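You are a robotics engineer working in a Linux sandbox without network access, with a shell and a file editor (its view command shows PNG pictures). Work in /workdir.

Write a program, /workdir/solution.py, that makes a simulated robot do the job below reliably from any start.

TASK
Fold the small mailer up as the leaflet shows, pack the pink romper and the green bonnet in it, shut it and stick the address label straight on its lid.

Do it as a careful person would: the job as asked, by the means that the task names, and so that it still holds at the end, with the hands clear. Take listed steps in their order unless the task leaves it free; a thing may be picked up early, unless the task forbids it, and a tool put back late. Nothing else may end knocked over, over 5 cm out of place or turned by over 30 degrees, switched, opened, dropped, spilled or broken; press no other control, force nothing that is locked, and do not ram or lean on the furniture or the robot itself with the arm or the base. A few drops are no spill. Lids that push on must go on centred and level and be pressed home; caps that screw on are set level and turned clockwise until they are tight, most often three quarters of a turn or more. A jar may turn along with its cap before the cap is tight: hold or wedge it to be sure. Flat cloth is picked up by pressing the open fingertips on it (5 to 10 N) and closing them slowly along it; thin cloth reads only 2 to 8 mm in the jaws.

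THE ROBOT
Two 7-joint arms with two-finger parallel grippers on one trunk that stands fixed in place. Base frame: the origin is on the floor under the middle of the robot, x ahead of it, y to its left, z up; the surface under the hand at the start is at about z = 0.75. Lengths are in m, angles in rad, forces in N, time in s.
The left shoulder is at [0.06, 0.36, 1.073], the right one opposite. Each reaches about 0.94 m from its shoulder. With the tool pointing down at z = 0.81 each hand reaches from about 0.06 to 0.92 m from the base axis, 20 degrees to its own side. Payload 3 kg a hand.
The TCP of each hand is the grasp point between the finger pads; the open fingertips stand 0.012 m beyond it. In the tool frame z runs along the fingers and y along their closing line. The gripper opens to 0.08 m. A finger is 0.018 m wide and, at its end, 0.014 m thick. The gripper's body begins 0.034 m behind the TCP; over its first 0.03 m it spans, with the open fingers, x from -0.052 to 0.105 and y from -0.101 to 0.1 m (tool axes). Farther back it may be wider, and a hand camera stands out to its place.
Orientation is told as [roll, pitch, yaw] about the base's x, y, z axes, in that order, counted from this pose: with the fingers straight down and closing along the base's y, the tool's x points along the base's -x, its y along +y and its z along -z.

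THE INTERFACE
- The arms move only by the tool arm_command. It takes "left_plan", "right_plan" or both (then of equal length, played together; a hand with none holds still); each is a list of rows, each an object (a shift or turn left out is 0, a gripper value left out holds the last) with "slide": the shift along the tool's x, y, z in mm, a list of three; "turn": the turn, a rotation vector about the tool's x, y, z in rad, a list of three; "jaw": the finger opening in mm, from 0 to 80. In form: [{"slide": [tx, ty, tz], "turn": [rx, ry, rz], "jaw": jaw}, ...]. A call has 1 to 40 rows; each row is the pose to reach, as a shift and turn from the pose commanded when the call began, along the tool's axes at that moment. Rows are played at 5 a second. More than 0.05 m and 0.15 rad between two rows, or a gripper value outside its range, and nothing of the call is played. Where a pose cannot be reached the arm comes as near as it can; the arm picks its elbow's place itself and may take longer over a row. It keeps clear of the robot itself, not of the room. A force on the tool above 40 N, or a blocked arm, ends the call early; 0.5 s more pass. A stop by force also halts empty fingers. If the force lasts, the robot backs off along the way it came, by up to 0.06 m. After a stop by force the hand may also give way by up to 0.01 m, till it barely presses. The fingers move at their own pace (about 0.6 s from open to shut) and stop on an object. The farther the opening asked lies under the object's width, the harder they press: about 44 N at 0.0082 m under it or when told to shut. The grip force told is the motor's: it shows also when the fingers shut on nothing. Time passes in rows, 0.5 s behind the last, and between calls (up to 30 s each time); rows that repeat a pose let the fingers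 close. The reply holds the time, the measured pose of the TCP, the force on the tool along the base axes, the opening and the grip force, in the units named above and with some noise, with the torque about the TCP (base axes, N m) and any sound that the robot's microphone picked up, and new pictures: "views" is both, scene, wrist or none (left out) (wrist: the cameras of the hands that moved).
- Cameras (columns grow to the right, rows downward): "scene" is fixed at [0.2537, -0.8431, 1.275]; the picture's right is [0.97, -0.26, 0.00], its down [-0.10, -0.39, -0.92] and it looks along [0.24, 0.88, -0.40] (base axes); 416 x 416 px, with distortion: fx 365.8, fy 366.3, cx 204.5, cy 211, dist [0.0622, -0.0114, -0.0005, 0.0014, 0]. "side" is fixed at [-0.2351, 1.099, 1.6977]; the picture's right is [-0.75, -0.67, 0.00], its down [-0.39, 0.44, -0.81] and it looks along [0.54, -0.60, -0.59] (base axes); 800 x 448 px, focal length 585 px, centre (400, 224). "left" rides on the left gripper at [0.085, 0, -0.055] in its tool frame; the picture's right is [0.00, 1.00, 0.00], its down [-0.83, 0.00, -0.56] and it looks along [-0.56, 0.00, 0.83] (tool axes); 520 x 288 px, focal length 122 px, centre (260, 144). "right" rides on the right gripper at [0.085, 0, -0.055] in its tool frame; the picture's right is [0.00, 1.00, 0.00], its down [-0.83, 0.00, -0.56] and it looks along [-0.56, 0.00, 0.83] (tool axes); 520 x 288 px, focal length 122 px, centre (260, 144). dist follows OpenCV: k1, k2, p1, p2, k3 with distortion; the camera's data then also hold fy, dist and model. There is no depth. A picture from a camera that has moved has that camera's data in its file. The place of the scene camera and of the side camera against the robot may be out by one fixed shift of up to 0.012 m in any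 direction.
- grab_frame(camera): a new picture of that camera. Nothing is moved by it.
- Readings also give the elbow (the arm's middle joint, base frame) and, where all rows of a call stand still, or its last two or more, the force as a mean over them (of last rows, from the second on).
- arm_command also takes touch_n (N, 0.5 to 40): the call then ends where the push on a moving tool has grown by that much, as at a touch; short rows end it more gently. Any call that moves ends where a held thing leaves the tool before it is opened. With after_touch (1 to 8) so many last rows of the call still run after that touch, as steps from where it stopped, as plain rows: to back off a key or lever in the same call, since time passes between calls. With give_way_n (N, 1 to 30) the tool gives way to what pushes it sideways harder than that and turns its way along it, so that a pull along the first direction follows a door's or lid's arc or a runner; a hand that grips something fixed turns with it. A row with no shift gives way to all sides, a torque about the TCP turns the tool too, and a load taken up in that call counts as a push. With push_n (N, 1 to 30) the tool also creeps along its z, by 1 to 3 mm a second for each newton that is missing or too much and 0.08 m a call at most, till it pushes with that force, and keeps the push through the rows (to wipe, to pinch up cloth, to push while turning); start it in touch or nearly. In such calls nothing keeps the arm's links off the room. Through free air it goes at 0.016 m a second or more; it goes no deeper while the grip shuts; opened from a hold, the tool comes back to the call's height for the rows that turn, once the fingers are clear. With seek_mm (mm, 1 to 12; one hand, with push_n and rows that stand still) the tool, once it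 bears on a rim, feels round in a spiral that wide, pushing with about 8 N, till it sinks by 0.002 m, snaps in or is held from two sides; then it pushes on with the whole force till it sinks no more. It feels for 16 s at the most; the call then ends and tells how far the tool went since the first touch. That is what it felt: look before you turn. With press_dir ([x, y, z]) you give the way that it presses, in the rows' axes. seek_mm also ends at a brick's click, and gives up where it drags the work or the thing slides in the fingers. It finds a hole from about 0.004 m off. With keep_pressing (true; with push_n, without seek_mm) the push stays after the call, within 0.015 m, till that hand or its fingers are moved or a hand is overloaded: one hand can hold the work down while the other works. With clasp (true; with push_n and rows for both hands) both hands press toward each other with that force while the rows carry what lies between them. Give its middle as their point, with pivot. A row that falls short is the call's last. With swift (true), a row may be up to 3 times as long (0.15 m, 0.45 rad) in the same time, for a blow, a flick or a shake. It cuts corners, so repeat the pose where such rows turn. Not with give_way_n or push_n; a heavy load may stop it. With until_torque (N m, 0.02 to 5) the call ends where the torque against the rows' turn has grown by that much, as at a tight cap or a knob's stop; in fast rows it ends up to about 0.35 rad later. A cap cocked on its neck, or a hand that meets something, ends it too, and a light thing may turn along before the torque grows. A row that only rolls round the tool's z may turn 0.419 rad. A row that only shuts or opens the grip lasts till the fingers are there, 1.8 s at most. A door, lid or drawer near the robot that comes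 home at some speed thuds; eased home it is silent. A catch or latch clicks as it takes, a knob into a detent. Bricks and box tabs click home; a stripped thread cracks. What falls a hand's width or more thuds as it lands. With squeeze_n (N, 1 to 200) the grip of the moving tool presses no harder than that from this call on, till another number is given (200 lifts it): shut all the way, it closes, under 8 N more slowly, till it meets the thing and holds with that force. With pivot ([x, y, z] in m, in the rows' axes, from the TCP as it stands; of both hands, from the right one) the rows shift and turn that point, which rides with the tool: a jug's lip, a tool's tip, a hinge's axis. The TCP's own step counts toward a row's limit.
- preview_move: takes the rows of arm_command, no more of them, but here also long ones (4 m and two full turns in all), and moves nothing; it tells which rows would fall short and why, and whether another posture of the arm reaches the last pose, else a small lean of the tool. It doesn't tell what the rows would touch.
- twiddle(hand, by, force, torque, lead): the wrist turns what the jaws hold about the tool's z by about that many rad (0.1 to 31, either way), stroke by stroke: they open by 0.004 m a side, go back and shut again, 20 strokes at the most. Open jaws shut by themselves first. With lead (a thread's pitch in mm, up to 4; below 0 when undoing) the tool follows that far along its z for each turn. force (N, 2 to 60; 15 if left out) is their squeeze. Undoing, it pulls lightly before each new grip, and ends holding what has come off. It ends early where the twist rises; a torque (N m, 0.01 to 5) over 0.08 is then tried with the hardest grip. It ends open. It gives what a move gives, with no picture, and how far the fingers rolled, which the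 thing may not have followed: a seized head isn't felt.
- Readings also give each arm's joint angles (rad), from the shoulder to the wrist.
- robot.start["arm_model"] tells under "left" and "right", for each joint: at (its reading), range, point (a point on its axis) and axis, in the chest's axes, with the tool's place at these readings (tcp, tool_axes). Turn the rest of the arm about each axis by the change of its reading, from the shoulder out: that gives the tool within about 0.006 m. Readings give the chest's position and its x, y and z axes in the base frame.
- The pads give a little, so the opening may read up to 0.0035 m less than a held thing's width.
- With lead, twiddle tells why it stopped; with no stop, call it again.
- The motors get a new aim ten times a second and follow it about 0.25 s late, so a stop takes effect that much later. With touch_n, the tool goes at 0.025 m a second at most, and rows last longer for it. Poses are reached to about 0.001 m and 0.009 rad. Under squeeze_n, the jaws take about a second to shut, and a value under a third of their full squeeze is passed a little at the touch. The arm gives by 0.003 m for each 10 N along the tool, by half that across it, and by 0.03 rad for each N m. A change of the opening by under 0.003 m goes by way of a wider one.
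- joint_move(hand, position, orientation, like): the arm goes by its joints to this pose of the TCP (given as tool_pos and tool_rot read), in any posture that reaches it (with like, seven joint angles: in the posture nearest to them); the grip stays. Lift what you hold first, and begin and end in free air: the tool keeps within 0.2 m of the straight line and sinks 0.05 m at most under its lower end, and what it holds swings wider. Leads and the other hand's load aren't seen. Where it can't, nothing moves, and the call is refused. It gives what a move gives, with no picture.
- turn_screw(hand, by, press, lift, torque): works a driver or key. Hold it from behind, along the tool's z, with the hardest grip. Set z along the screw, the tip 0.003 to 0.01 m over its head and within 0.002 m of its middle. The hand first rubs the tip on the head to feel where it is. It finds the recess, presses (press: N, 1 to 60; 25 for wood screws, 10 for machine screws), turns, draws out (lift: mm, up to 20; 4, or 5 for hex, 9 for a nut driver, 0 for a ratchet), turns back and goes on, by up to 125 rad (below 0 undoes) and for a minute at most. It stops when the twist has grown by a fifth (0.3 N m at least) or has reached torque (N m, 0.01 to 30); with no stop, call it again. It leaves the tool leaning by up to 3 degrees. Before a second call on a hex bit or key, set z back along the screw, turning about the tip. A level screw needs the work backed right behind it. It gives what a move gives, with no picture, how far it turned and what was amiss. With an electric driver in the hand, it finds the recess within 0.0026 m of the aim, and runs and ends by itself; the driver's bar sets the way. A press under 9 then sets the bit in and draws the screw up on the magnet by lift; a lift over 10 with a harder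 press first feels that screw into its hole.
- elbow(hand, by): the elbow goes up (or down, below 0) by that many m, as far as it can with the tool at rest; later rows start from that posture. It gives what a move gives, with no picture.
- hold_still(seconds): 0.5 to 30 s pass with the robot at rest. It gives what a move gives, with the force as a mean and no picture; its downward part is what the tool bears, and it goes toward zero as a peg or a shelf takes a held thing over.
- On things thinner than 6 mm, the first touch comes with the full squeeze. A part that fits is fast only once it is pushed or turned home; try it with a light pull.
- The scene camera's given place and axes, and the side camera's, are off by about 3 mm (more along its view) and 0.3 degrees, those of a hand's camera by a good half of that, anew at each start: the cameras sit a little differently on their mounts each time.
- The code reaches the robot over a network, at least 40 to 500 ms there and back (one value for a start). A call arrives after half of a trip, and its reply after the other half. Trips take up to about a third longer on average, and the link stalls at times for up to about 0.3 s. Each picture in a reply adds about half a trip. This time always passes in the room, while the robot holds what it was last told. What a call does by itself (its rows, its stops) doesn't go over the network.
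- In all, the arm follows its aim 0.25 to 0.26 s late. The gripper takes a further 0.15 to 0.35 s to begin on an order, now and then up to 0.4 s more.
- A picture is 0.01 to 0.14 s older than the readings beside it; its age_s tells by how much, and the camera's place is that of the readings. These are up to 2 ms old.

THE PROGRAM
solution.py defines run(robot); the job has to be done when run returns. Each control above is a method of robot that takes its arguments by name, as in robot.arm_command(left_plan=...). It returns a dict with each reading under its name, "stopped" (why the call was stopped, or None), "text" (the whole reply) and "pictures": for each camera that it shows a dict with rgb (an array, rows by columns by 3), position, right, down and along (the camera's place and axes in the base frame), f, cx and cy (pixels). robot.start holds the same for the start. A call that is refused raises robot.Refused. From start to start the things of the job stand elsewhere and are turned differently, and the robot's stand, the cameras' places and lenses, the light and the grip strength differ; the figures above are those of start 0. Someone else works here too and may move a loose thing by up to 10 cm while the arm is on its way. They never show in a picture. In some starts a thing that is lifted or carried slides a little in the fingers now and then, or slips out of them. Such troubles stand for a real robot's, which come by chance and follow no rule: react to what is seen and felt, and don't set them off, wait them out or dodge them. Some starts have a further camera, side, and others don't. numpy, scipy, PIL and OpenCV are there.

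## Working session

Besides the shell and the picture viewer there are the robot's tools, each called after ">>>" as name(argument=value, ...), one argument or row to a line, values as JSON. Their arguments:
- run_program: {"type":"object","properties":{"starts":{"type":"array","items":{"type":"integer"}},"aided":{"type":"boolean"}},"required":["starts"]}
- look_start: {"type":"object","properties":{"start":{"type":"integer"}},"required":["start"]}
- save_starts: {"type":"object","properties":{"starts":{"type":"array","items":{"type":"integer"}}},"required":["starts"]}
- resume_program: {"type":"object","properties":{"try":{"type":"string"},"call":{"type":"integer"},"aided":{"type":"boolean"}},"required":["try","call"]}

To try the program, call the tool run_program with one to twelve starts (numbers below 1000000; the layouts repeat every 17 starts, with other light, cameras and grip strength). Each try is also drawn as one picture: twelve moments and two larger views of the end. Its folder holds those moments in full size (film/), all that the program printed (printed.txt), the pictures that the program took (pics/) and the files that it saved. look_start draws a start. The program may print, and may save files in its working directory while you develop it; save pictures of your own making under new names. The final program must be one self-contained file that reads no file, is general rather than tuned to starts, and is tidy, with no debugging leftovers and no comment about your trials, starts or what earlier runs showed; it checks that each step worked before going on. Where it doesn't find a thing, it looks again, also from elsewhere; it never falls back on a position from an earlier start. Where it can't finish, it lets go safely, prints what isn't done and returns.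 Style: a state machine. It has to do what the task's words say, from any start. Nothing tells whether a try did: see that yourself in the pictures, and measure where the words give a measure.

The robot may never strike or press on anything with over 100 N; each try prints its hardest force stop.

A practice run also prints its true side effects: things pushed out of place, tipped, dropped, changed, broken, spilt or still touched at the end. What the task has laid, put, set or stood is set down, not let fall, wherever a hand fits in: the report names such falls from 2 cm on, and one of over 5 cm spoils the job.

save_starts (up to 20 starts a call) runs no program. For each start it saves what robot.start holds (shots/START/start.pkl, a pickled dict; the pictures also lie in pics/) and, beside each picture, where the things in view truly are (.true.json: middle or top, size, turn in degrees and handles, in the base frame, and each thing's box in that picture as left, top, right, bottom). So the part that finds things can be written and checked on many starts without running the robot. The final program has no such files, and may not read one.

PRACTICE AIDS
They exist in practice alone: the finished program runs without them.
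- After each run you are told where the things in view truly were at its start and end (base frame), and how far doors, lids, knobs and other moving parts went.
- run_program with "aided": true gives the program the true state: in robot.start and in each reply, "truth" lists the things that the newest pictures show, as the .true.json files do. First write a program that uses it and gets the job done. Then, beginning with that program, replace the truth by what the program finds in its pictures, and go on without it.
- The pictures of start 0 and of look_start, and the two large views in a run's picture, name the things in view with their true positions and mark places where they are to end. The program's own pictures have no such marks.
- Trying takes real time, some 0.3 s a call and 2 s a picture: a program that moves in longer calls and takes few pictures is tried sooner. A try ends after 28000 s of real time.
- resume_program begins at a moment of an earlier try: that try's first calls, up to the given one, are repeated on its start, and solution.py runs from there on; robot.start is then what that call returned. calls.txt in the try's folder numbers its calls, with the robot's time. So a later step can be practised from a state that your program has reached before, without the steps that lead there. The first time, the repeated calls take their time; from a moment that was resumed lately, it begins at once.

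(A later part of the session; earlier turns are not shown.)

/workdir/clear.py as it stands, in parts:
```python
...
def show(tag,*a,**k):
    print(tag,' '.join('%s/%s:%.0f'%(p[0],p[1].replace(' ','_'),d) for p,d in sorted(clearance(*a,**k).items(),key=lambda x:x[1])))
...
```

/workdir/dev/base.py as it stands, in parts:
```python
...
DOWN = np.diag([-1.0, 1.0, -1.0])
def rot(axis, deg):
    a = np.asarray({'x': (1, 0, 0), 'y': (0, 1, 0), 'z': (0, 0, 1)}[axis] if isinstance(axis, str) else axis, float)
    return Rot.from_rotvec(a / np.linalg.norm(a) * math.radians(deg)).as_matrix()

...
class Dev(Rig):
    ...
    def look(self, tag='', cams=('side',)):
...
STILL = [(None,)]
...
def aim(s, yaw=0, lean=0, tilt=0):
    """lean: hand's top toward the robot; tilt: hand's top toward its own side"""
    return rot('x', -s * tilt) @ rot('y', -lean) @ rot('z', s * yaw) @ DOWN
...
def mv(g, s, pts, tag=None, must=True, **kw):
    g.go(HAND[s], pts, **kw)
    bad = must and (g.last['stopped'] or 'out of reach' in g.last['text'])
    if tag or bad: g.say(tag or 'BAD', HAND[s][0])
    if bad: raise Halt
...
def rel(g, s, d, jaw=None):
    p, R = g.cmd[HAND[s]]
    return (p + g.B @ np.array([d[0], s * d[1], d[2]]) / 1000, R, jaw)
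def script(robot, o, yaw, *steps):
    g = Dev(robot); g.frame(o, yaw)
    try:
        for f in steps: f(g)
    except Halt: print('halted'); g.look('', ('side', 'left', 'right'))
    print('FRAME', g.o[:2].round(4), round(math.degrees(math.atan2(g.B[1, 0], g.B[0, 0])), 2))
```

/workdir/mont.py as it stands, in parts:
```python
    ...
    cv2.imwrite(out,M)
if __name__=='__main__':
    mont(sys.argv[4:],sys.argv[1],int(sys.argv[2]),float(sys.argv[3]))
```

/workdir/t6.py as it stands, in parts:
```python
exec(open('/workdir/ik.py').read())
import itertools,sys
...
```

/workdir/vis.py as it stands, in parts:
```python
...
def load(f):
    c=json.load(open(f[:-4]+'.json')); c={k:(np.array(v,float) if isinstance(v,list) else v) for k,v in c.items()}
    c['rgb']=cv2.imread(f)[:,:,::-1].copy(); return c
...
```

```bash
cd /workdir && cat dev/model.py && cat clear.py && cat ik.py && cat vis.py
```

```text
# The blank, in mm. Box frame: origin on the table under the floor's middle, x towards the lid, y left, z up.
CARD = 2.5
HALF_X, HALF_Y, WALL = 48.5, 103.3, 65.0

def _rect(x0, x1, y0, y1):
    return [(x0, y0), (x1, y0), (x1, y1), (x0, y1)]

def _panels():
    """name: (parent, point on the hinge, outward direction, outline), all as the blank lies flat."""
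    panels = {
        'floor': (None, (0, 0), (1, 0), _rect(-48.5, 48.5, -103.3, 103.3)),
        'front': ('floor', (-48.5, 0), (-1, 0), [(-48.5, -100), (-48.5, 100), (-113.5, 100), (-113.5, 10.5), (-106, 7.5),
                                                 (-103, 0), (-106, -7.5), (-113.5, -10.5), (-113.5, -100)]),
        'back': ('floor', (48.5, 0), (1, 0), _rect(48.5, 113.5, -100, 100)),
        'lid': ('back', (113.5, 0), (1, 0), _rect(113.5, 207, -91.5, 91.5)),
        'tuck': ('lid', (207, 0), (1, 0), [(207, -87), (246, -87), (256, -84.3), (263.3, -77), (266, -67), (266, 67),
                                           (263.3, 77), (256, 84.3), (246, 87), (207, 87)]),
    }
    ear = [(51.5, 100), (111, 100), (111, 119), (95.5, 144), (54.5, 144), (51.5, 140)]
    wing = [(115, 91.5), (200, 91.5), (181, 147.5), (156, 147.5), (141, 135.5), (128, 121), (119.5, 106.5)]
    for side, s in (('left', 1), ('right', -1)):
        for name, parent, y, outline in (
                ('front ear', 'front', 100, [(-a, b) for a, b in ear]), ('back ear', 'back', 100, ear),
                ('wing', 'lid', 91.5, wing), ('outer', 'floor', 103.3, _rect(-49.5, 49.5, 103.3, 168.3)),
                ('top', side + ' outer', 168.3, _rect(-45.5, 45.5, 168.3, 175.3)),
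                ('inner', side + ' top', 175.3, [(-45.5, 175.3), (45.5, 175.3), (42.5, 238.5), (-42.5, 238.5)])):
            panels[side + ' ' + name] = (parent, (0, s * y), (0, s), [(a, s * b) for a, b in outline])
    return panels

PANELS = _panels()

def panel_frames(angles):
    """name: (R, t), which carry a point of the flat blank to its folded place in the box frame."""
    frames = {}
    for name, (parent, hinge, out, _) in PANELS.items():
        if parent is None:
            frames[name] = (np.eye(3), np.zeros(3))
            continue
        turn = rot((out[1], -out[0], 0), angles.get(name, 0.0))
        pivot = np.array([hinge[0], hinge[1], CARD / 2])
        R, t = frames[parent]
        frames[name] = (R @ turn, R @ (pivot - turn @ pivot) + t)
    return frames
exec(open('/workdir/dev/base.py').read()); exec(open('/workdir/dev/model.py').read())
def _box(x0,x1,y0,y1,z0,z1,s=4):
    ax=[np.linspace(a,b,max(2,int(abs(b-a)/s)+1)) for a,b in ((x0,x1),(y0,y1),(z0,z1))]
    G=np.stack(np.meshgrid(*ax,indexing='ij'),-1); m=np.ones(G.shape[:3],bool); m[1:-1,1:-1,1:-1]=False
    return G[m]
def _cyl(r,z0,z1):
    a,z=np.meshgrid(np.linspace(0,6.283,50),np.arange(z0,z1,6.)); return np.stack([r*np.cos(a),r*np.sin(a),z],-1).reshape(-1,3)
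_palm=_box(-1,1,-101,101,-105,-34,0.2)[::1] if False else None
def _mk():
    p=_box(-20,20,-101,101,-105,-34); p[:,0]*=1+0.55*np.clip((-34-p[:,2])/60,0,1)*(1-0.8*(np.abs(p[:,1])/101)**1)
    cam=_box(-15,15,-15,15,-14,14)@rot('y',-34).T+[95,0,-66]
    rod=np.linspace([35,0,-92],[85,0,-72],20); rod=np.vstack([rod+[0,a,b] for a in(-4,4) for b in(-4,4)])
    pil=_box(30,98,-22,22,-140,-108)@rot('z',-135).T
    return dict(palm=p,blk=_box(-52,-30,-18,18,-79,-42),cam=np.vstack([cam,rod]),l7=_cyl(45,-155,-105),pilot=pil,l6=_cyl(55,-290,-155))
_BODY=_mk()
def hand_pts(jaw):
    d=dict(_BODY)
    for s,n in((1,'f+'),(-1,'f-')):
        t=_box(-9,9,0,15,-5,12,2); u=_box(-10,10,0,15,-34,-5,2); u[:,1]+=11*np.clip((-5-u[:,2])/19,0,1)
        for q,k in((t,'tip'),(u,'fin')):
            q=q.copy(); q[:,1]=s*(q[:,1]+jaw/2); d[k+n[1]]=q
    return d
def poly_d(P,poly):
    A=np.array(poly,float); Bv=np.roll(A,-1,0); E=Bv-A; D=P[:,None,:]-A
    t=np.clip((D*E).sum(-1)/(E*E).sum(-1),0,1); d=np.linalg.norm(D-t[...,None]*E,axis=-1).min(1)
    c=((A[:,1]>P[:,None,1])!=(Bv[:,1]>P[:,None,1]))&(P[:,None,0]<A[:,0]+(P[:,None,1]-A[:,1])*E[:,0]/np.where(E[:,1]==0,1e-9,E[:,1]))
    return np.where(c.sum(1)%2==1,0,d)
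def clearance(tip,R,jaw,angles,off=(0,0,12),lim=8,boxes=(),skip=()):
    """tip: box-frame place of tool point off. returns {(part,panel): mm} under lim"""
    F=panel_frames(angles); out={}
    for n,q in hand_pts(jaw).items():
        W=(q-np.array(off))@R.T+np.array(tip)
        if W[:,2].min()<lim and n[:3]!='tip': out[(n,'table')]=W[:,2].min()
        for bn,lo,hi in boxes:
            d=np.linalg.norm(np.maximum(0,np.maximum(np.array(lo)-W,W-np.array(hi))),axis=1).min()
            if d<lim+8: out[(n,bn)]=d
        for pn,(Rp,t) in F.items():
            if pn in skip: continue
            L=(W-t)@Rp; dz=np.maximum(0,np.abs(L[:,2]-1.25)-1.25); m=dz<lim
            if not m.any(): continue
            d=np.hypot(poly_d(L[m,:2],PANELS[pn][3]),dz[m]).min()
            if d<lim: out[(n,pn)]=d
    return out
def show(tag,*a,**k):
    print(tag,' '.join('%s/%s:%.0f'%(p[0],p[1].replace(' ','_'),d) for p,d in sorted(clearance(*a,**k).items(),key=lambda x:x[1])))
FEEDER=[('feeder',(-110,-460,0),(110,-285,77))]
import pickle, json
exec(open('/workdir/clear.py').read())
class Arm:
    def __init__(s,start,h):
        m=start['arm_model'][h]; s.h=h
        J=m['joints'] if 'joints' in m else m
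        s.at=np.array(J['at'] if isinstance(J,dict) else [j['at'] for j in J]); g=lambda k: np.array(J[k] if isinstance(J,dict) else [j[k] for j in J],float)
        s.rng=g('range'); s.pt=g('point'); s.ax=g('axis'); s.tcp=np.array(m['tcp']); s.R0=np.array(m['tool_axes']).T
        s.c=np.array(start['chest position']); s.C=np.array(start['chest axes']).T
        s.q0=np.array(start[h+'_joint angles'])
    def fk(s,q):
        R=np.eye(3); t=np.zeros(3); P=[];A=[]
        for i in range(7):
            P.append(R@s.pt[i]+t); A.append(R@s.ax[i])
            a=s.ax[i]; th=q[i]-s.at[i]; K=np.array([[0,-a[2],a[1]],[a[2],0,-a[0]],[-a[1],a[0],0]]); r=np.eye(3)+math.sin(th)*K+(1-math.cos(th))*K@K
            t=R@(s.pt[i]-r@s.pt[i])+t; R=R@r
        return s.C@(R@s.tcp+t)+s.c, s.C@R@s.R0, np.array(P)@s.C.T+s.c, np.array(A)@s.C.T
    def solve(s,p,R,q,it=60,centre=0.0):
        q=q.copy(); mid=s.rng.mean(1); half=(s.rng[:,1]-s.rng[:,0])/2
        for k in range(it):
            x,Rx,P,A=s.fk(q); e=np.r_[p-x,0.3*Rot.from_matrix(R@Rx.T).as_rotvec()]
            if np.linalg.norm(e)<2e-4 and k>3: break
            J=np.vstack([np.cross(A,x-P).T,0.3*A.T]); u=(q-mid)/half
            W=np.ones(7)
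            for _ in range(2):
                Jw=J*W; Ji=Jw.T@np.linalg.inv(Jw@Jw.T+1e-4*np.eye(6)); dq=W*(Ji@e)+W*((np.eye(7)-Ji@Jw)@(-centre*u**5*(k<it//2)))
                W=np.where(((q+dq>s.rng[:,1]-0.03)&(dq>0))|((q+dq<s.rng[:,0]+0.03)&(dq<0)),0.02,W)
            q=np.clip(q+dq*min(1,0.3/max(1e-9,np.abs(dq).max())),s.rng[:,0]+0.02,s.rng[:,1]-0.02)
        return q,np.linalg.norm(e)*1000
    def reach(s,p,R,q=None):
        q=s.q0 if q is None else q
        x,Rx,_,_=s.fk(q); rv=Rot.from_matrix(R@Rx.T).as_rotvec()
        for k in np.linspace(0.15,1,7): q,e=s.solve(x+(p-x)*k,Rot.from_rotvec(rv*k).as_matrix()@Rx,q,15,0.2)
        return s.solve(p,R,q,40,0.2)
    def margin(s,q): return np.minimum(q-s.rng[:,0],s.rng[:,1]-q)
def start(n): return pickle.load(open('/workdir/shots/%d/start.pkl'%n,'rb'))
def truths(n):
    T={}
    for c in ('scene','side','left','right'):
        try: T.update({t['name']:t for t in json.load(open('/workdir/shots/%d/pics/000_%s.true.json'%(n,c)))['things']})
        except FileNotFoundError: pass
    return T
_S=start(9); ARM={1:Arm(_S,'left'),-1:Arm(_S,'right')}
LAY=[(0.285,0.1),(0.34,-0.1),(0.435,-0.05),(0.49,-0.1),(0.54,-0.05)]
def feas(tag,s,xyz,R,off=(0,0,12)):
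    out=[]
    for x,y in LAY:
        p=np.array([x,y,0.75])+np.array([xyz[0],s*xyz[1],xyz[2]])/1000-R@np.array([off[0],s*off[1],off[2]])/1000
        q,e=ARM[s].reach(p,R); m=ARM[s].margin(q)
        out.append('X%.0f(q%d)'%(e,m.argmin()+1) if e>1 else 'ok%.2f(q%d)'%(m.min(),m.argmin()+1))
    print(tag,HAND[s][0],' '.join(out))
def swivel(a,q):
    _,_,P,_=a.fk(q); S,E,W=P[0],P[3],P[4]; u=(W-S)/np.linalg.norm(W-S); up=np.array([0,0,1.])-u*u[2]; up/=np.linalg.norm(up); out=np.cross(up,u)*(1 if a.h=='left' else -1)
    return math.degrees(math.atan2((E-S)@out,(E-S)@up))
def solve_sw(a,p,R,sw,q=None):
    q=np.array([-1.0,0.6,1.5,2.3,-0.6,1.0,0.3]) if q is None else q.copy()
    for k in range(60):
        x,Rx,P,A=a.fk(q); s0=swivel(a,q); e=np.r_[p-x,0.3*Rot.from_matrix(R@Rx.T).as_rotvec(),0.2*math.radians(sw-s0)]
        if np.linalg.norm(e)<1e-4: break
        J=np.vstack([np.cross(A,x-P).T,0.3*A.T,[0.2*math.radians(swivel(a,q+1e-4*d)-s0)/1e-4 for d in np.eye(7)]])
        dq=J.T@np.linalg.solve(J@J.T+1e-5*np.eye(7),e); q=np.clip(q+dq*min(1,0.25/np.abs(dq).max()),a.rng[:,0]+.02,a.rng[:,1]-.02)
    return q,np.linalg.norm(e)*1000
import json, cv2, numpy as np
def load(f):
    c=json.load(open(f[:-4]+'.json')); c={k:(np.array(v,float) if isinstance(v,list) else v) for k,v in c.items()}
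    c['rgb']=cv2.imread(f)[:,:,::-1].copy(); return c
def project(c,P):
    d=np.asarray(P,float)-c['position']; z=d@c['along']; x=(d@c['right'])/z; y=(d@c['down'])/z
    if 'dist' in c and c['dist'] is not None:
        k1,k2,p1,p2,k3=c['dist']; r2=x*x+y*y; s=1+k1*r2+k2*r2*r2+k3*r2**3
        x,y=x*s+2*p1*x*y+p2*(r2+2*x*x), y*s+p1*(r2+2*y*y)+2*p2*x*y
    u=np.stack([c['cx']+c['f']*x,c['cy']+c.get('fy',c['f'])*y],-1); u[z<=0]=-1e4
    return u
def plane(c,o,ex,ey,w,h,res):
    a,b=np.meshgrid((np.arange(w)-w/2)*res,(np.arange(h)-h/2)*res)
    P=np.asarray(o)+a[...,None]*np.asarray(ex)+b[...,None]*np.asarray(ey)
    u=(project(c,P)-0.5).astype(np.float32)
    return cv2.remap(c['rgb'][:,:,::-1],u[...,0],u[...,1],cv2.INTER_CUBIC)
```

```bash
cd /workdir && ls runs/041_start9 runs/041_start9/pics | tail -30; ls v | tail -30; python3 -c "
import json
for c in ('left','side'):
    d=json.load(open('shots/9/pics/000_%s.true.json'%c))
    for t in d['things']:
        if not t['name'].startswith('small mailer '): print(c,t)
"
```

```text
log.txt
pics
printed.txt
solution.py

runs/041_start9/pics:
232_scene.json
232_scene.png
234_left.json
234_left.png
236_left.json
236_left.png
239_left.json
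239_left.png
242_left.json
242_left.png
244_left.json
244_left.png
246_left.json
246_left.png
247_scene.json
247_scene.png
252_left.json
252_left.png
253_right.json
253_right.png
254_scene.json
254_scene.png
255_left.json
255_left.png
a.png
b.png
o1.txt
o2.txt
o3.txt
o4.txt
res.pkl
left {'name': 'small mailer', 'centre': [0.488, -0.049, 0.751], 'size': [0.206, 0.097, 0.003], 'yaw': -91.0, 'tilt': 0, 'foot_top_z': [0.75, 0.753], 'box': [79, 57, 188, 104]}
left {'name': 'pink romper', 'centre': [0.526, 0.274, 0.758], 'size': [0.148, 0.053, 0.017], 'yaw': 7.0, 'tilt': 0, 'foot_top_z': [0.75, 0.767], 'box': [259, 64, 282, 127]}
left {'name': 'green bonnet', 'centre': [0.495, 0.393, 0.759], 'size': [0.148, 0.053, 0.018], 'yaw': 9.0, 'tilt': 3, 'foot_top_z': [0.748, 0.769], 'box': [311, 45, 338, 116]}
left {'name': 'address label', 'centre': [0.458, -0.452, 0.825], 'size': [0.06, 0.08, 0.0], 'yaw': -81.0, 'tilt': 0, 'foot_top_z': [0.824, 0.826]}
side {'name': 'small mailer', 'centre': [0.488, -0.049, 0.751], 'size': [0.206, 0.097, 0.003], 'yaw': -91.0, 'tilt': 0, 'foot_top_z': [0.75, 0.753], 'box': [322, 244, 374, 291]}
side {'name': 'pink romper', 'centre': [0.526, 0.274, 0.758], 'size': [0.148, 0.053, 0.017], 'yaw': 7.0, 'tilt': 0, 'foot_top_z': [0.75, 0.767], 'box': [306, 200, 351, 218]}
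side {'name': 'green bonnet', 'centre': [0.495, 0.393, 0.759], 'size': [0.148, 0.053, 0.018], 'yaw': 9.0, 'tilt': 3, 'foot_top_z': [0.748, 0.769], 'box': [288, 185, 329, 202]}
side {'name': 'address label', 'centre': [0.458, -0.452, 0.825], 'size': [0.06, 0.08, 0.0], 'yaw': -81.0, 'tilt': 0, 'foot_top_z': [0.824, 0.826], 'box': [367, 327, 407, 355]}
```

View /workdir/runs/041_start9/pics/255_left.png

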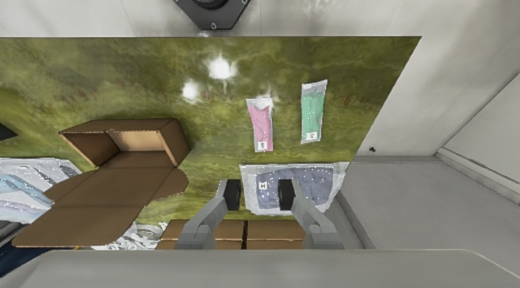

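```bash
cd /workdir && cat > dev/e14.py <<'EOF'
def run(robot):
    script(robot,(0.552,-0.0357),1.1,t)
def W(p,yaw,jaw=None):
    R=rot('z',yaw)@DOWN
    return (np.array(p,float)-R@[0,0,0.012],R,jaw)
def tell(g,n,cams=('left','side','scene')):
    T=g.look('',cams)
    if n in T: print('   ',{k:v for k,v in T[n].items() if k not in('name','box')})
def t(g):
    g.jaw['left']=30; g.jaw['right']=30; s=1; x,y=0.526,0.274
    mv(g,s,[W((x,y,0.87),-83,50),W((x,y,0.785),-83,50)]+STILL*2,'over')
    mv(g,s,[W((x,y,0.752),-83,50)],'touch',must=False,step=0.003,touch_n=2)
    mv(g,s,STILL*6,'push',push_n=8,must=False)
    mv(g,s,[(None,None,j) for j in (45,40,35,30,25,20,15,10,5,0,0,0)],'shut',push_n=8,must=False); tell(g,'pink romper')
    mv(g,s,[rel(g,s,(0,0,60))]+STILL*2,'lift',step=0.01,must=False); tell(g,'pink romper')
    mv(g,s,[rel(g,s,(0,0,-52))]+STILL*2,'down',step=0.01,must=False)
    mv(g,s,[(None,None,60)],must=False); mv(g,s,[rel(g,s,(0,0,100))]); tell(g,'pink romper',('left',))
    x,y=0.495,0.393
    mv(g,s,[W((x,y,0.87),9,80),W((x,y,0.755),9,80)]+STILL*2,'over')
    mv(g,s,[(None,None,0)]+STILL*3,'sq10',squeeze_n=10,must=False)
    mv(g,s,[rel(g,s,(0,0,60))]+STILL*2,'lift',step=0.01,must=False); tell(g,'green bonnet')
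    mv(g,s,STILL*6,'sq200',squeeze_n=200,must=False); tell(g,'green bonnet')
EOF
cat dev/base.py dev/steps.py dev/e14.py > solution.py
```

```text
(no output)
```

>>> resume_program(
  try="041_start9",
  call=220,
  aided=true,
)

```text
start 9: the program ran to its end; ended at 482 s after 25 calls; force stops 1, the hardest at 40 N; side effects: order bonnet is still touched; picture: runs/042_start9/film.png
truly, at the start (base frame, m): small mailer middle [0.488, -0.049, 0.751], turned -91.0 degrees; pink romper middle [0.526, 0.274, 0.758], turned 7.0 degrees; small mailer inside top [0.492, -0.049, 0.753], turned -91.0 degrees; green bonnet middle [0.495, 0.393, 0.759], turned 9.0 degrees; address label middle [0.458, -0.452, 0.825], turned -81.0 degrees; small mailer left inner wall middle [0.492, 0.158, 0.751], turned to -0.0 degrees (shut 90.0, open 0.0); small mailer left wall top middle [0.491, 0.123, 0.751], turned to -0.0 degrees (shut 90.0, open 0.0); small mailer left outer wall middle [0.49, 0.087, 0.751], turned to -0.0 degrees (shut 90.0, open 0.0); small mailer left back ear middle [0.57, 0.071, 0.751], turned to 0.0 degrees (shut 90.0, open 0.0); small mailer right back ear middle [0.565, -0.171, 0.751], turned to 0.0 degrees (shut 90.0, open 0.0); small mailer right lid wing middle [0.646, -0.167, 0.751], turned to 0.0 degrees (shut 90.0, open 0.0); small mailer left front ear middle [0.411, 0.074, 0.751], turned to -0.0 degrees (shut 90.0, open 0.0); small mailer right wall top middle [0.485, -0.221, 0.751], turned to -0.0 degrees (shut 90.0, open 0.0); small mailer right inner wall middle [0.484, -0.256, 0.751], turned to -0.0 degrees (shut 90.0, open 0.0); small mailer right outer wall middle [0.485, -0.185, 0.751], turned to -0.0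 degrees (shut 90.0, open 0.0); small mailer left lid wing middle [0.65, 0.064, 0.751], turned to 0.0 degrees (shut 90.0, open 0.0)
truly, at the end (base frame, m): small mailer middle [0.552, -0.036, 0.751], turned -89.0 degrees; pink romper middle [0.504, 0.217, 0.758], turned 3.0 degrees; small mailer inside top [0.556, -0.036, 0.753], turned -89.0 degrees; green bonnet middle [0.495, 0.394, 0.817]; address label middle [0.458, -0.452, 0.825], turned -81.0 degrees; small mailer right lid wing middle [0.611, -0.15, 0.863], turned to 0.2 degrees (shut 90.0, open 0.0); small mailer right wall top middle [0.554, -0.136, 0.817], turned to 83.3 degrees (shut 90.0, open 0.0); small mailer tuck flap middle [0.614, -0.034, 0.939], turned to -0.8 degrees (shut 90.0, open 0.0); small mailer right outer wall middle [0.554, -0.139, 0.784], turned to 89.6 degrees (shut 90.0, open 0.0); small mailer lid middle [0.608, -0.035, 0.863], turned to 0.2 degrees (shut 90.0, open 0.0); bagged navy top middle [0.767, 0.377, 0.782], turned -88.0 degrees; small mailer front wall middle [0.503, -0.037, 0.784], turned to 89.6 degrees (shut 90.0, open 0.0); small mailer back wall middle [0.603, -0.035, 0.784], turned to 85.7 degrees (shut 90.0, open 0.0); label feeder middle [0.501, -0.445, 0.787], turned -81.0 degrees; small mailer left outer wall middle [0.55, 0.068, 0.784], turned to 89.6 degrees (shut 90.0, open 0.0); small mailer left lid wing middle [0.606, 0.081, 0.863], turned to 0.0 degrees (shut 90.0, open 0.0)
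truly, parts that move: small mailer left inner wall turns from 90 (shut) to 0 (open) degrees: -0 at the start, -0 to 111 on the way, 91.4 at the end; small mailer left wall top turns from 90 (shut) to 0 (open) degrees: -0 at the start, -0 to 99.1 on the way, 87.9 at the end; small mailer left outer wall turns from 90 (shut) to 0 (open) degrees: -0 at the start, -0 to 90.4 on the way, 89.6 at the end; small mailer left back ear turns from 90 (shut) to 0 (open) degrees: 0 at the start, 0 to 90 on the way, 89.4 at the end; small mailer right back ear turns from 90 (shut) to 0 (open) degrees: 0 at the start, 0 to 89.4 on the way, 89.4 at the end; small mailer right lid wing turns from 90 (shut) to 0 (open) degrees: 0 at the start, 0 to 0.2 on the way, 0.2 at the end; small mailer left front ear turns from 90 (shut) to 0 (open) degrees: -0 at the start, -0 to 90 on the way, 89.4 at the end; small mailer right wall top turns from 90 (shut) to 0 (open) degrees: -0 at the start, -0 to 83.5 on the way, 83.3 at the end
over t=449 l(-20.7 310.8 34.7) F(0.2 -0.1 0.0) w50.5 g0
touch t=452 l(-20.3 310.6 2.3) F(0.4 0.4 1.0) w50.5 g0
push t=454 l(-19.0 310.6 0.3) F(-0.8 1.8 8.3) w50.3 g0
shut t=455 l(-19.0 310.1 0.3) F(-0.4 0.1 -0.3) w45.5 g0 STOP row 1 (left hand): the force on the tool passed its limit at 40 N (the readings are from after the stop); the commanded
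  LOOK  bw=86 fw=90 lbe=89 lfe=89 liw=91 low=90 lwt=88 row=90 rwt=83 tf=-1 box[-0.0, -0.0, 1.0] yaw1 tilt0
    {'centre': [0.504, 0.217, 0.758], 'size': [0.148, 0.053, 0.017], 'yaw': 3.0, 'tilt': 0, 'foot_top_z': [0.75, 0.767]}
lift t=458 l(-19.3 310.1 60.8) F(0.5 -0.8 -0.6) w0.0 g30
  LOOK  lbe=89 lfe=89 liw=91 low=90 lwt=88 row=90 rwt=83 tf=-1 box[-0.0, -0.0, 1.0] yaw1 tilt0
    {'centre': [0.504, 0.217, 0.758], 'size': [0.148, 0.053, 0.017], 'yaw': 3.0, 'tilt': 0, 'foot_top_z': [0.75, 0.767]}
down t=462 l(-18.4 310.7 8.5) F(0.6 0.8 -1.2) w0.0 g30
  LOOK  lbe=89 lfe=89 liw=91 low=90 lwt=88 riw=96 row=90 rwt=83 tf=-1 box[-0.0, -0.0, 1.0] yaw1 tilt0
    {'centre': [0.504, 0.217, 0.758], 'size': [0.148, 0.053, 0.017], 'yaw': 3.0, 'tilt': 0, 'foot_top_z': [0.75, 0.767]}
over t=469 l(-49.1 430.0 3.7) F(-0.5 0.3 0.0) w80.0 g0
sq10 t=475 l(-49.2 430.0 4.2) F(0.2 -0.0 1.3) w7.6 g7
lift t=478 l(-49.1 430.2 64.9) F(1.4 -0.5 -0.6) w7.5 g7
  LOOK  bw=86 fw=90 low=90 row=90 rwt=83 tf=-1 box[-0.0, -0.0, 1.0] yaw1 tilt0
    {'centre': [0.495, 0.394, 0.817], 'corners': [[0.568, 0.382, 0.815], [0.557, 0.432, 0.809], [0.422, 0.406, 0.808], [0.431, 0.356, 0.816]], 'top_z': 0.833}
sq200 t=481 l(-49.1 430.2 64.9) F(-0.4 -0.1 0.3) w7.5 g7
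  LOOK  bw=86 fw=90 low=90 row=90 rwt=83 tf=-1 box[-0.0, -0.0, 1.0] yaw1 tilt0
    {'centre': [0.495, 0.394, 0.817], 'corners': [[0.568, 0.382, 0.815], [0.557, 0.432, 0.809], [0.422, 0.406, 0.808], [0.431, 0.356, 0.816]], 'top_z': 0.833}
FRAME [ 0.552  -0.0357] 1.1
```

```bash
cd /workdir; ls runs/042_start9/pics/*.png; cd runs/042_start9/pics; python3 - <<'EOF'
import cv2,glob,numpy as np
L=sorted(glob.glob('*_left.png'))[-2:]; S=sorted(glob.glob('*_side.png'))[-1]; C=sorted(glob.glob('*_scene.png'))[-1]
a=cv2.resize(cv2.imread(L[-1]),None,fx=2,fy=2,interpolation=cv2.INTER_CUBIC)
s=cv2.imread(S)[120:300,240:460]; s=cv2.resize(s,(520,426),interpolation=cv2.INTER_CUBIC)
c=cv2.resize(cv2.imread(C),(520,520))[:426]
cv2.imwrite('/workdir/v/a.png',np.vstack([a,np.hstack([s,c])]))
EOF
```

```text
runs/042_start9/pics/258_left.png
runs/042_start9/pics/263_left.png
runs/042_start9/pics/264_side.png
runs/042_start9/pics/265_scene.png
runs/042_start9/pics/267_left.png
runs/042_start9/pics/268_side.png
runs/042_start9/pics/269_scene.png
runs/042_start9/pics/273_left.png
runs/042_start9/pics/277_left.png
runs/042_start9/pics/278_side.png
runs/042_start9/pics/279_scene.png
runs/042_start9/pics/281_left.png
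runs/042_start9/pics/282_side.png
runs/042_start9/pics/283_scene.png
```

View /workdir/v/a.png

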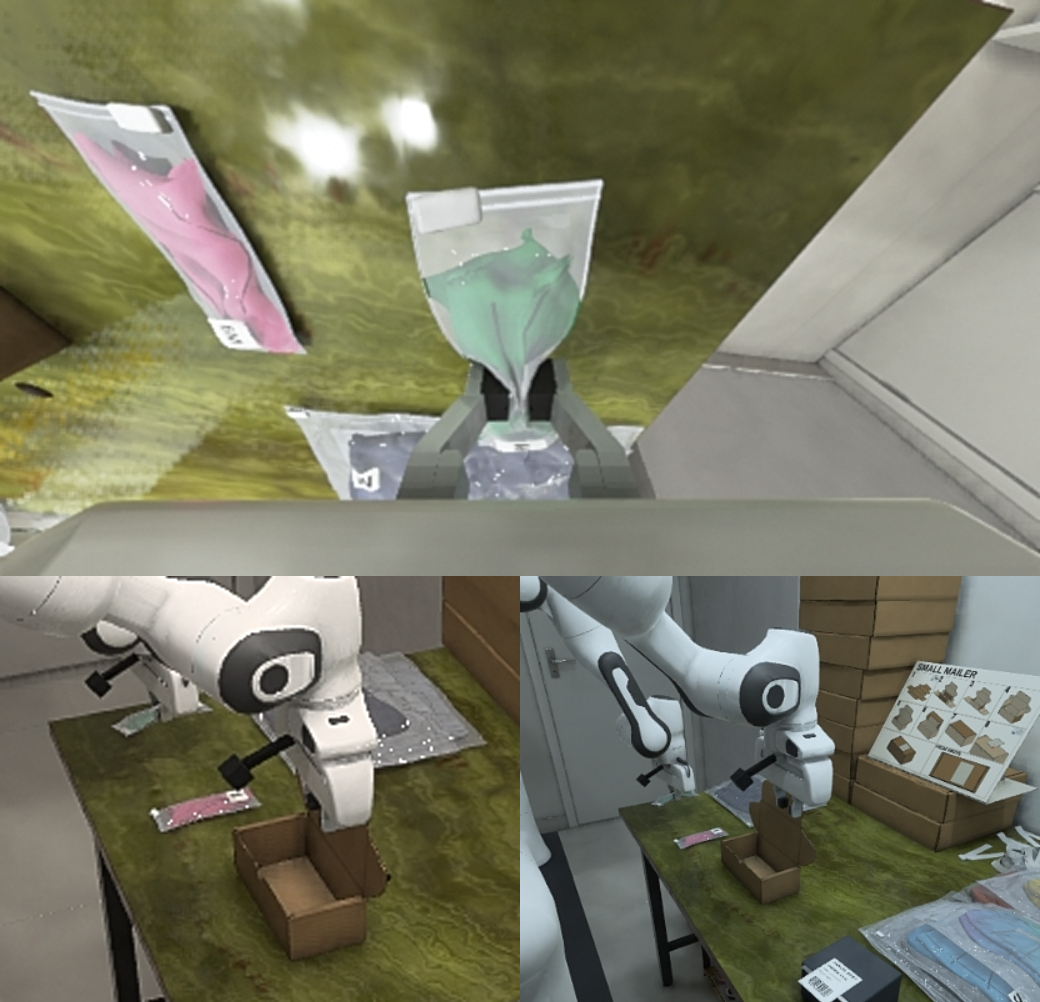

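```bash
cd /workdir && cat > t10.py <<'EOF'
exec(open('/workdir/ik.py').read())
def formed(**k):
    A={'front':90,'back':88}
    for s in ('left','right'):
        A.update({s+' front ear':90,s+' back ear':90,s+' outer':90,s+' top':88,s+' inner':92})
    A.update({n.replace('_',' '):v for n,v in k.items()}); return A
if __name__=='__main__':
  for lean in (0,10,15,20):
    for X in (-15,-8,0):
        for z in (24,28):
            show('lean%d X%d z%d'%(lean,X,z),(X,0,z),aim(1,0,lean),40,formed(),lim=10)
EOF
python3 t10.py
```

```text
lean0 X-15 z24 pilot/lid:0 pilot/tuck:0 palm/right_top:2 palm/left_top:2 palm/left_inner:4 palm/right_inner:4 palm/left_outer:4 palm/right_outer:4 palm/left_front_ear:6 palm/right_front_ear:6
lean0 X-15 z28 pilot/lid:0 pilot/tuck:0 palm/right_top:6 palm/left_top:6 palm/left_inner:8 palm/right_inner:8 palm/left_outer:8 palm/right_outer:8
lean0 X-8 z24 pilot/lid:0 pilot/tuck:0 palm/right_top:2 palm/left_top:2 palm/left_inner:4 palm/right_inner:4 palm/left_outer:4 palm/right_outer:4 blk/lid:6 palm/left_front_ear:6 palm/right_front_ear:6 l6/tuck:7 pilot/right_wing:9
lean0 X-8 z28 pilot/lid:0 pilot/tuck:0 blk/lid:6 palm/right_top:6 palm/left_top:6 l6/tuck:7 palm/left_inner:8 palm/right_inner:8 palm/left_outer:8 palm/right_outer:8 pilot/right_wing:9
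lean0 X0 z24 blk/lid:0 pilot/lid:0 pilot/tuck:0 l6/tuck:0 palm/right_top:2 palm/left_top:2 palm/left_inner:4 palm/right_inner:4 palm/left_outer:4 palm/right_outer:4 pilot/right_wing:7 l7/lid:7 l7/tuck:8
lean0 X0 z28 blk/lid:0 pilot/lid:0 pilot/tuck:0 l6/tuck:0 palm/right_top:6 palm/left_top:6 pilot/right_wing:7 l7/lid:7 palm/left_inner:8 palm/right_inner:8 palm/left_outer:8 palm/right_outer:8 l7/tuck:8
lean10 X-15 z24 palm/left_top:0 palm/left_inner:0 palm/right_top:0 palm/right_inner:0 palm/left_outer:1 palm/right_outer:1 palm/left_front_ear:2 palm/right_front_ear:2 palm/front:5 pilot/lid:5 pilot/tuck:6
lean10 X-15 z28 palm/right_top:2 palm/left_top:2 palm/left_inner:3 palm/right_inner:3 palm/left_outer:4 palm/right_outer:4 pilot/tuck:5 pilot/lid:5 palm/front:6 palm/left_front_ear:6 palm/right_front_ear:6
lean10 X-8 z24 palm/left_top:0 palm/left_inner:0 palm/right_top:0 palm/right_inner:0 pilot/lid:0 pilot/tuck:0 palm/left_outer:1 palm/right_outer:1 palm/left_front_ear:2 palm/right_front_ear:2
lean10 X-8 z28 pilot/tuck:0 pilot/lid:1 palm/right_top:2 palm/left_top:2 palm/left_inner:3 palm/right_inner:3 palm/left_outer:4 palm/right_outer:4 palm/left_front_ear:6 palm/right_front_ear:6
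lean10 X0 z24 palm/left_top:0 palm/left_inner:0 palm/right_top:0 palm/right_inner:0 pilot/lid:0 pilot/tuck:0 palm/left_outer:1 palm/right_outer:1 palm/left_front_ear:3 palm/right_front_ear:3 blk/lid:8
lean10 X0 z28 pilot/lid:0 pilot/tuck:0 palm/right_top:2 palm/left_top:2 palm/left_inner:3 palm/right_inner:3 palm/left_outer:4 palm/right_outer:4 palm/left_front_ear:6 palm/right_front_ear:6 blk/lid:9
lean15 X-15 z24 palm/left_front_ear:0 palm/left_top:0 palm/left_inner:0 palm/right_front_ear:0 palm/right_top:0 palm/right_inner:0 palm/front:1 palm/left_outer:1 palm/right_outer:1
lean15 X-15 z28 palm/right_top:1 palm/left_top:1 palm/left_inner:1 palm/right_inner:1 palm/front:1 palm/left_outer:1 palm/right_outer:1 palm/left_front_ear:4 palm/right_front_ear:4
lean15 X-8 z24 palm/left_front_ear:0 palm/left_top:0 palm/left_inner:0 palm/right_front_ear:0 palm/right_top:0 palm/right_inner:0 palm/left_outer:1 palm/right_outer:1 palm/front:6 pilot/tuck:10
lean15 X-8 z28 palm/left_top:0 palm/right_top:0 palm/left_inner:1 palm/right_inner:1 palm/left_outer:1 palm/right_outer:1 palm/left_front_ear:4 palm/right_front_ear:4 palm/front:8
lean15 X0 z24 palm/left_front_ear:0 palm/left_top:0 palm/left_inner:0 palm/right_front_ear:0 palm/right_top:0 palm/right_inner:0 palm/left_outer:1 palm/right_outer:1 pilot/tuck:2 pilot/lid:3
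lean15 X0 z28 palm/left_top:0 palm/right_top:0 palm/left_inner:1 palm/right_inner:1 palm/left_outer:1 palm/right_outer:1 pilot/tuck:2 palm/left_front_ear:4 palm/right_front_ear:4 pilot/lid:6
lean20 X-15 z24 palm/front:0 palm/left_front_ear:0 palm/left_top:0 palm/left_inner:0 palm/right_front_ear:0 palm/right_top:0 palm/right_inner:0 palm/left_outer:1 palm/right_outer:1 fin+/front:7 fin-/front:7
lean20 X-15 z28 palm/front:0 palm/left_top:0 palm/right_top:0 palm/left_inner:0 palm/right_inner:0 palm/left_outer:1 palm/right_outer:1 palm/left_front_ear:1 palm/right_front_ear:1 fin+/front:7 fin-/front:7
lean20 X-8 z24 palm/left_front_ear:0 palm/left_top:0 palm/left_inner:0 palm/right_front_ear:0 palm/right_top:0 palm/right_inner:0 palm/left_outer:1 palm/right_outer:1 palm/front:2
lean20 X-8 z28 palm/left_top:0 palm/left_inner:0 palm/right_top:0 palm/right_inner:0 palm/left_front_ear:1 palm/right_front_ear:1 palm/left_outer:1 palm/right_outer:1 palm/front:3
lean20 X0 z24 palm/left_front_ear:0 palm/left_top:0 palm/left_inner:0 palm/right_front_ear:0 palm/right_top:0 palm/right_inner:0 palm/left_outer:1 palm/right_outer:1 palm/front:8
lean20 X0 z28 palm/left_top:0 palm/left_inner:0 palm/right_top:0 palm/right_inner:0 palm/left_front_ear:1 palm/right_front_ear:1 palm/left_outer:1 palm/right_outer:1
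```

```bash
cd /workdir && ls -la --time-style=full-iso runs/042_start9/solution.py runs/042_start9/printed.txt runs/042_start9/pics/258_left.png runs/042_start9/pics/283_scene.png solution.py; cat > t11.py <<'EOF'
exec(open('/workdir/t10.py').read().split("if __name__")[0])
for lean in (12,16):
  for tilt in (-8,-12):
    for Y in (22,28):
        for z in (14,18):
            show('lean%d tilt%d Y%d z%d'%(lean,tilt,Y,z),(-8,Y,z),aim(1,0,lean,tilt),36,formed(),lim=6,skip=('left front ear','right front ear','left outer','right outer'))
EOF
python3 t11.py
```

```text
-rw-r--r-- 1 agent agent 197119 1970-01-01 00:00:00.000000000 +0000 runs/042_start9/pics/258_left.png
-rw-r--r-- 1 agent agent 262826 1970-01-01 00:00:00.000000000 +0000 runs/042_start9/pics/283_scene.png
-rw-r--r-- 1 agent agent   1852 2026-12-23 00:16:32.147581912 +0000 runs/042_start9/printed.txt
-rw-r--r-- 1 agent agent  21067 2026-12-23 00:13:54.246978115 +0000 runs/042_start9/solution.py
-rw-r--r-- 1 agent agent  21067 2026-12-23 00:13:32.037589580 +0000 solution.py
lean12 tilt-8 Y22 z14 palm/left_top:0 palm/left_inner:0 pilot/lid:2 palm/front:3 tip-/floor:5
lean12 tilt-8 Y22 z18 palm/left_top:2 pilot/lid:2 palm/left_inner:3 palm/front:5
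lean12 tilt-8 Y28 z14 palm/left_top:0 palm/left_inner:1 pilot/lid:2 palm/front:3 tip-/floor:5
lean12 tilt-8 Y28 z18 palm/left_top:1 palm/left_inner:2 pilot/lid:2 palm/front:5
lean12 tilt-12 Y22 z14 palm/front:2 pilot/lid:2 palm/right_inner:3 tip-/floor:3 palm/right_top:4 palm/left_top:4 palm/left_inner:5
lean12 tilt-12 Y22 z18 pilot/lid:2 palm/front:3 palm/right_inner:3 palm/right_top:4
lean12 tilt-12 Y28 z14 palm/front:2 pilot/lid:2 palm/left_top:3 tip-/floor:3 palm/left_inner:3
lean12 tilt-12 Y28 z18 pilot/lid:2 palm/front:3
lean16 tilt-8 Y22 z14 palm/front:0 palm/left_top:0 palm/left_inner:0 tip-/floor:4
lean16 tilt-8 Y22 z18 palm/front:0 palm/left_top:0 palm/left_inner:1
lean16 tilt-8 Y28 z14 palm/front:0 palm/left_top:0 palm/left_inner:0 tip-/floor:4
lean16 tilt-8 Y28 z18 palm/front:0 palm/left_top:0 palm/left_inner:0
lean16 tilt-12 Y22 z14 palm/front:0 palm/left_top:2 tip-/floor:2 palm/right_inner:3 palm/left_inner:3 palm/right_top:4
lean16 tilt-12 Y22 z18 palm/front:0 palm/right_inner:3 palm/right_top:4 palm/left_top:6
lean16 tilt-12 Y28 z14 palm/front:0 palm/left_top:1 palm/left_inner:1 tip-/floor:2
lean16 tilt-12 Y28 z18 palm/front:0 palm/left_top:4 palm/left_inner:5
```

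```bash
cd /workdir && cat > t11.py <<'EOF'
exec(open('/workdir/t10.py').read().split("if __name__")[0])
for lean in (6,10):
  for yaw in (0,-12,-20,-28):
        for z in (29,):
            show('lean%d yaw%d z%d'%(lean,yaw,z),(-8,0,z),aim(1,yaw,lean,0),36,formed(),lim=14,skip=('left front ear','right front ear','left outer','right outer','left inner','right inner','left back ear','right back ear'))
EOF
python3 t11.py
```

```text
lean6 yaw0 z29 pilot/tuck:0 pilot/lid:0 palm/left_top:5 palm/right_top:5 blk/lid:12
lean6 yaw-12 z29 pilot/lid:2 pilot/tuck:2 palm/right_top:4 palm/front:5 palm/left_top:7 blk/lid:10
lean6 yaw-20 z29 palm/right_top:4 palm/front:5 palm/left_top:9 blk/lid:9 palm/lid:10 palm/left_wing:10 fin-/front:11 pilot/lid:12 pilot/tuck:13
lean6 yaw-28 z29 palm/lid:0 palm/right_top:4 palm/front:5 fin-/front:6 palm/left_wing:9 palm/tuck:10 blk/lid:10 palm/left_top:10
lean10 yaw0 z29 pilot/tuck:0 pilot/lid:2 palm/right_top:3 palm/left_top:3 palm/front:12
lean10 yaw-12 z29 palm/right_top:2 palm/front:2 palm/left_top:7 pilot/lid:11 pilot/tuck:11 fin-/front:13 blk/lid:14
lean10 yaw-20 z29 palm/right_top:1 palm/front:2 fin-/front:8 palm/left_top:9 palm/lid:14 blk/lid:14
lean10 yaw-28 z29 palm/right_top:1 palm/front:2 palm/lid:2 fin-/front:3 palm/left_wing:11 palm/left_top:11 tip-/front:13
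```

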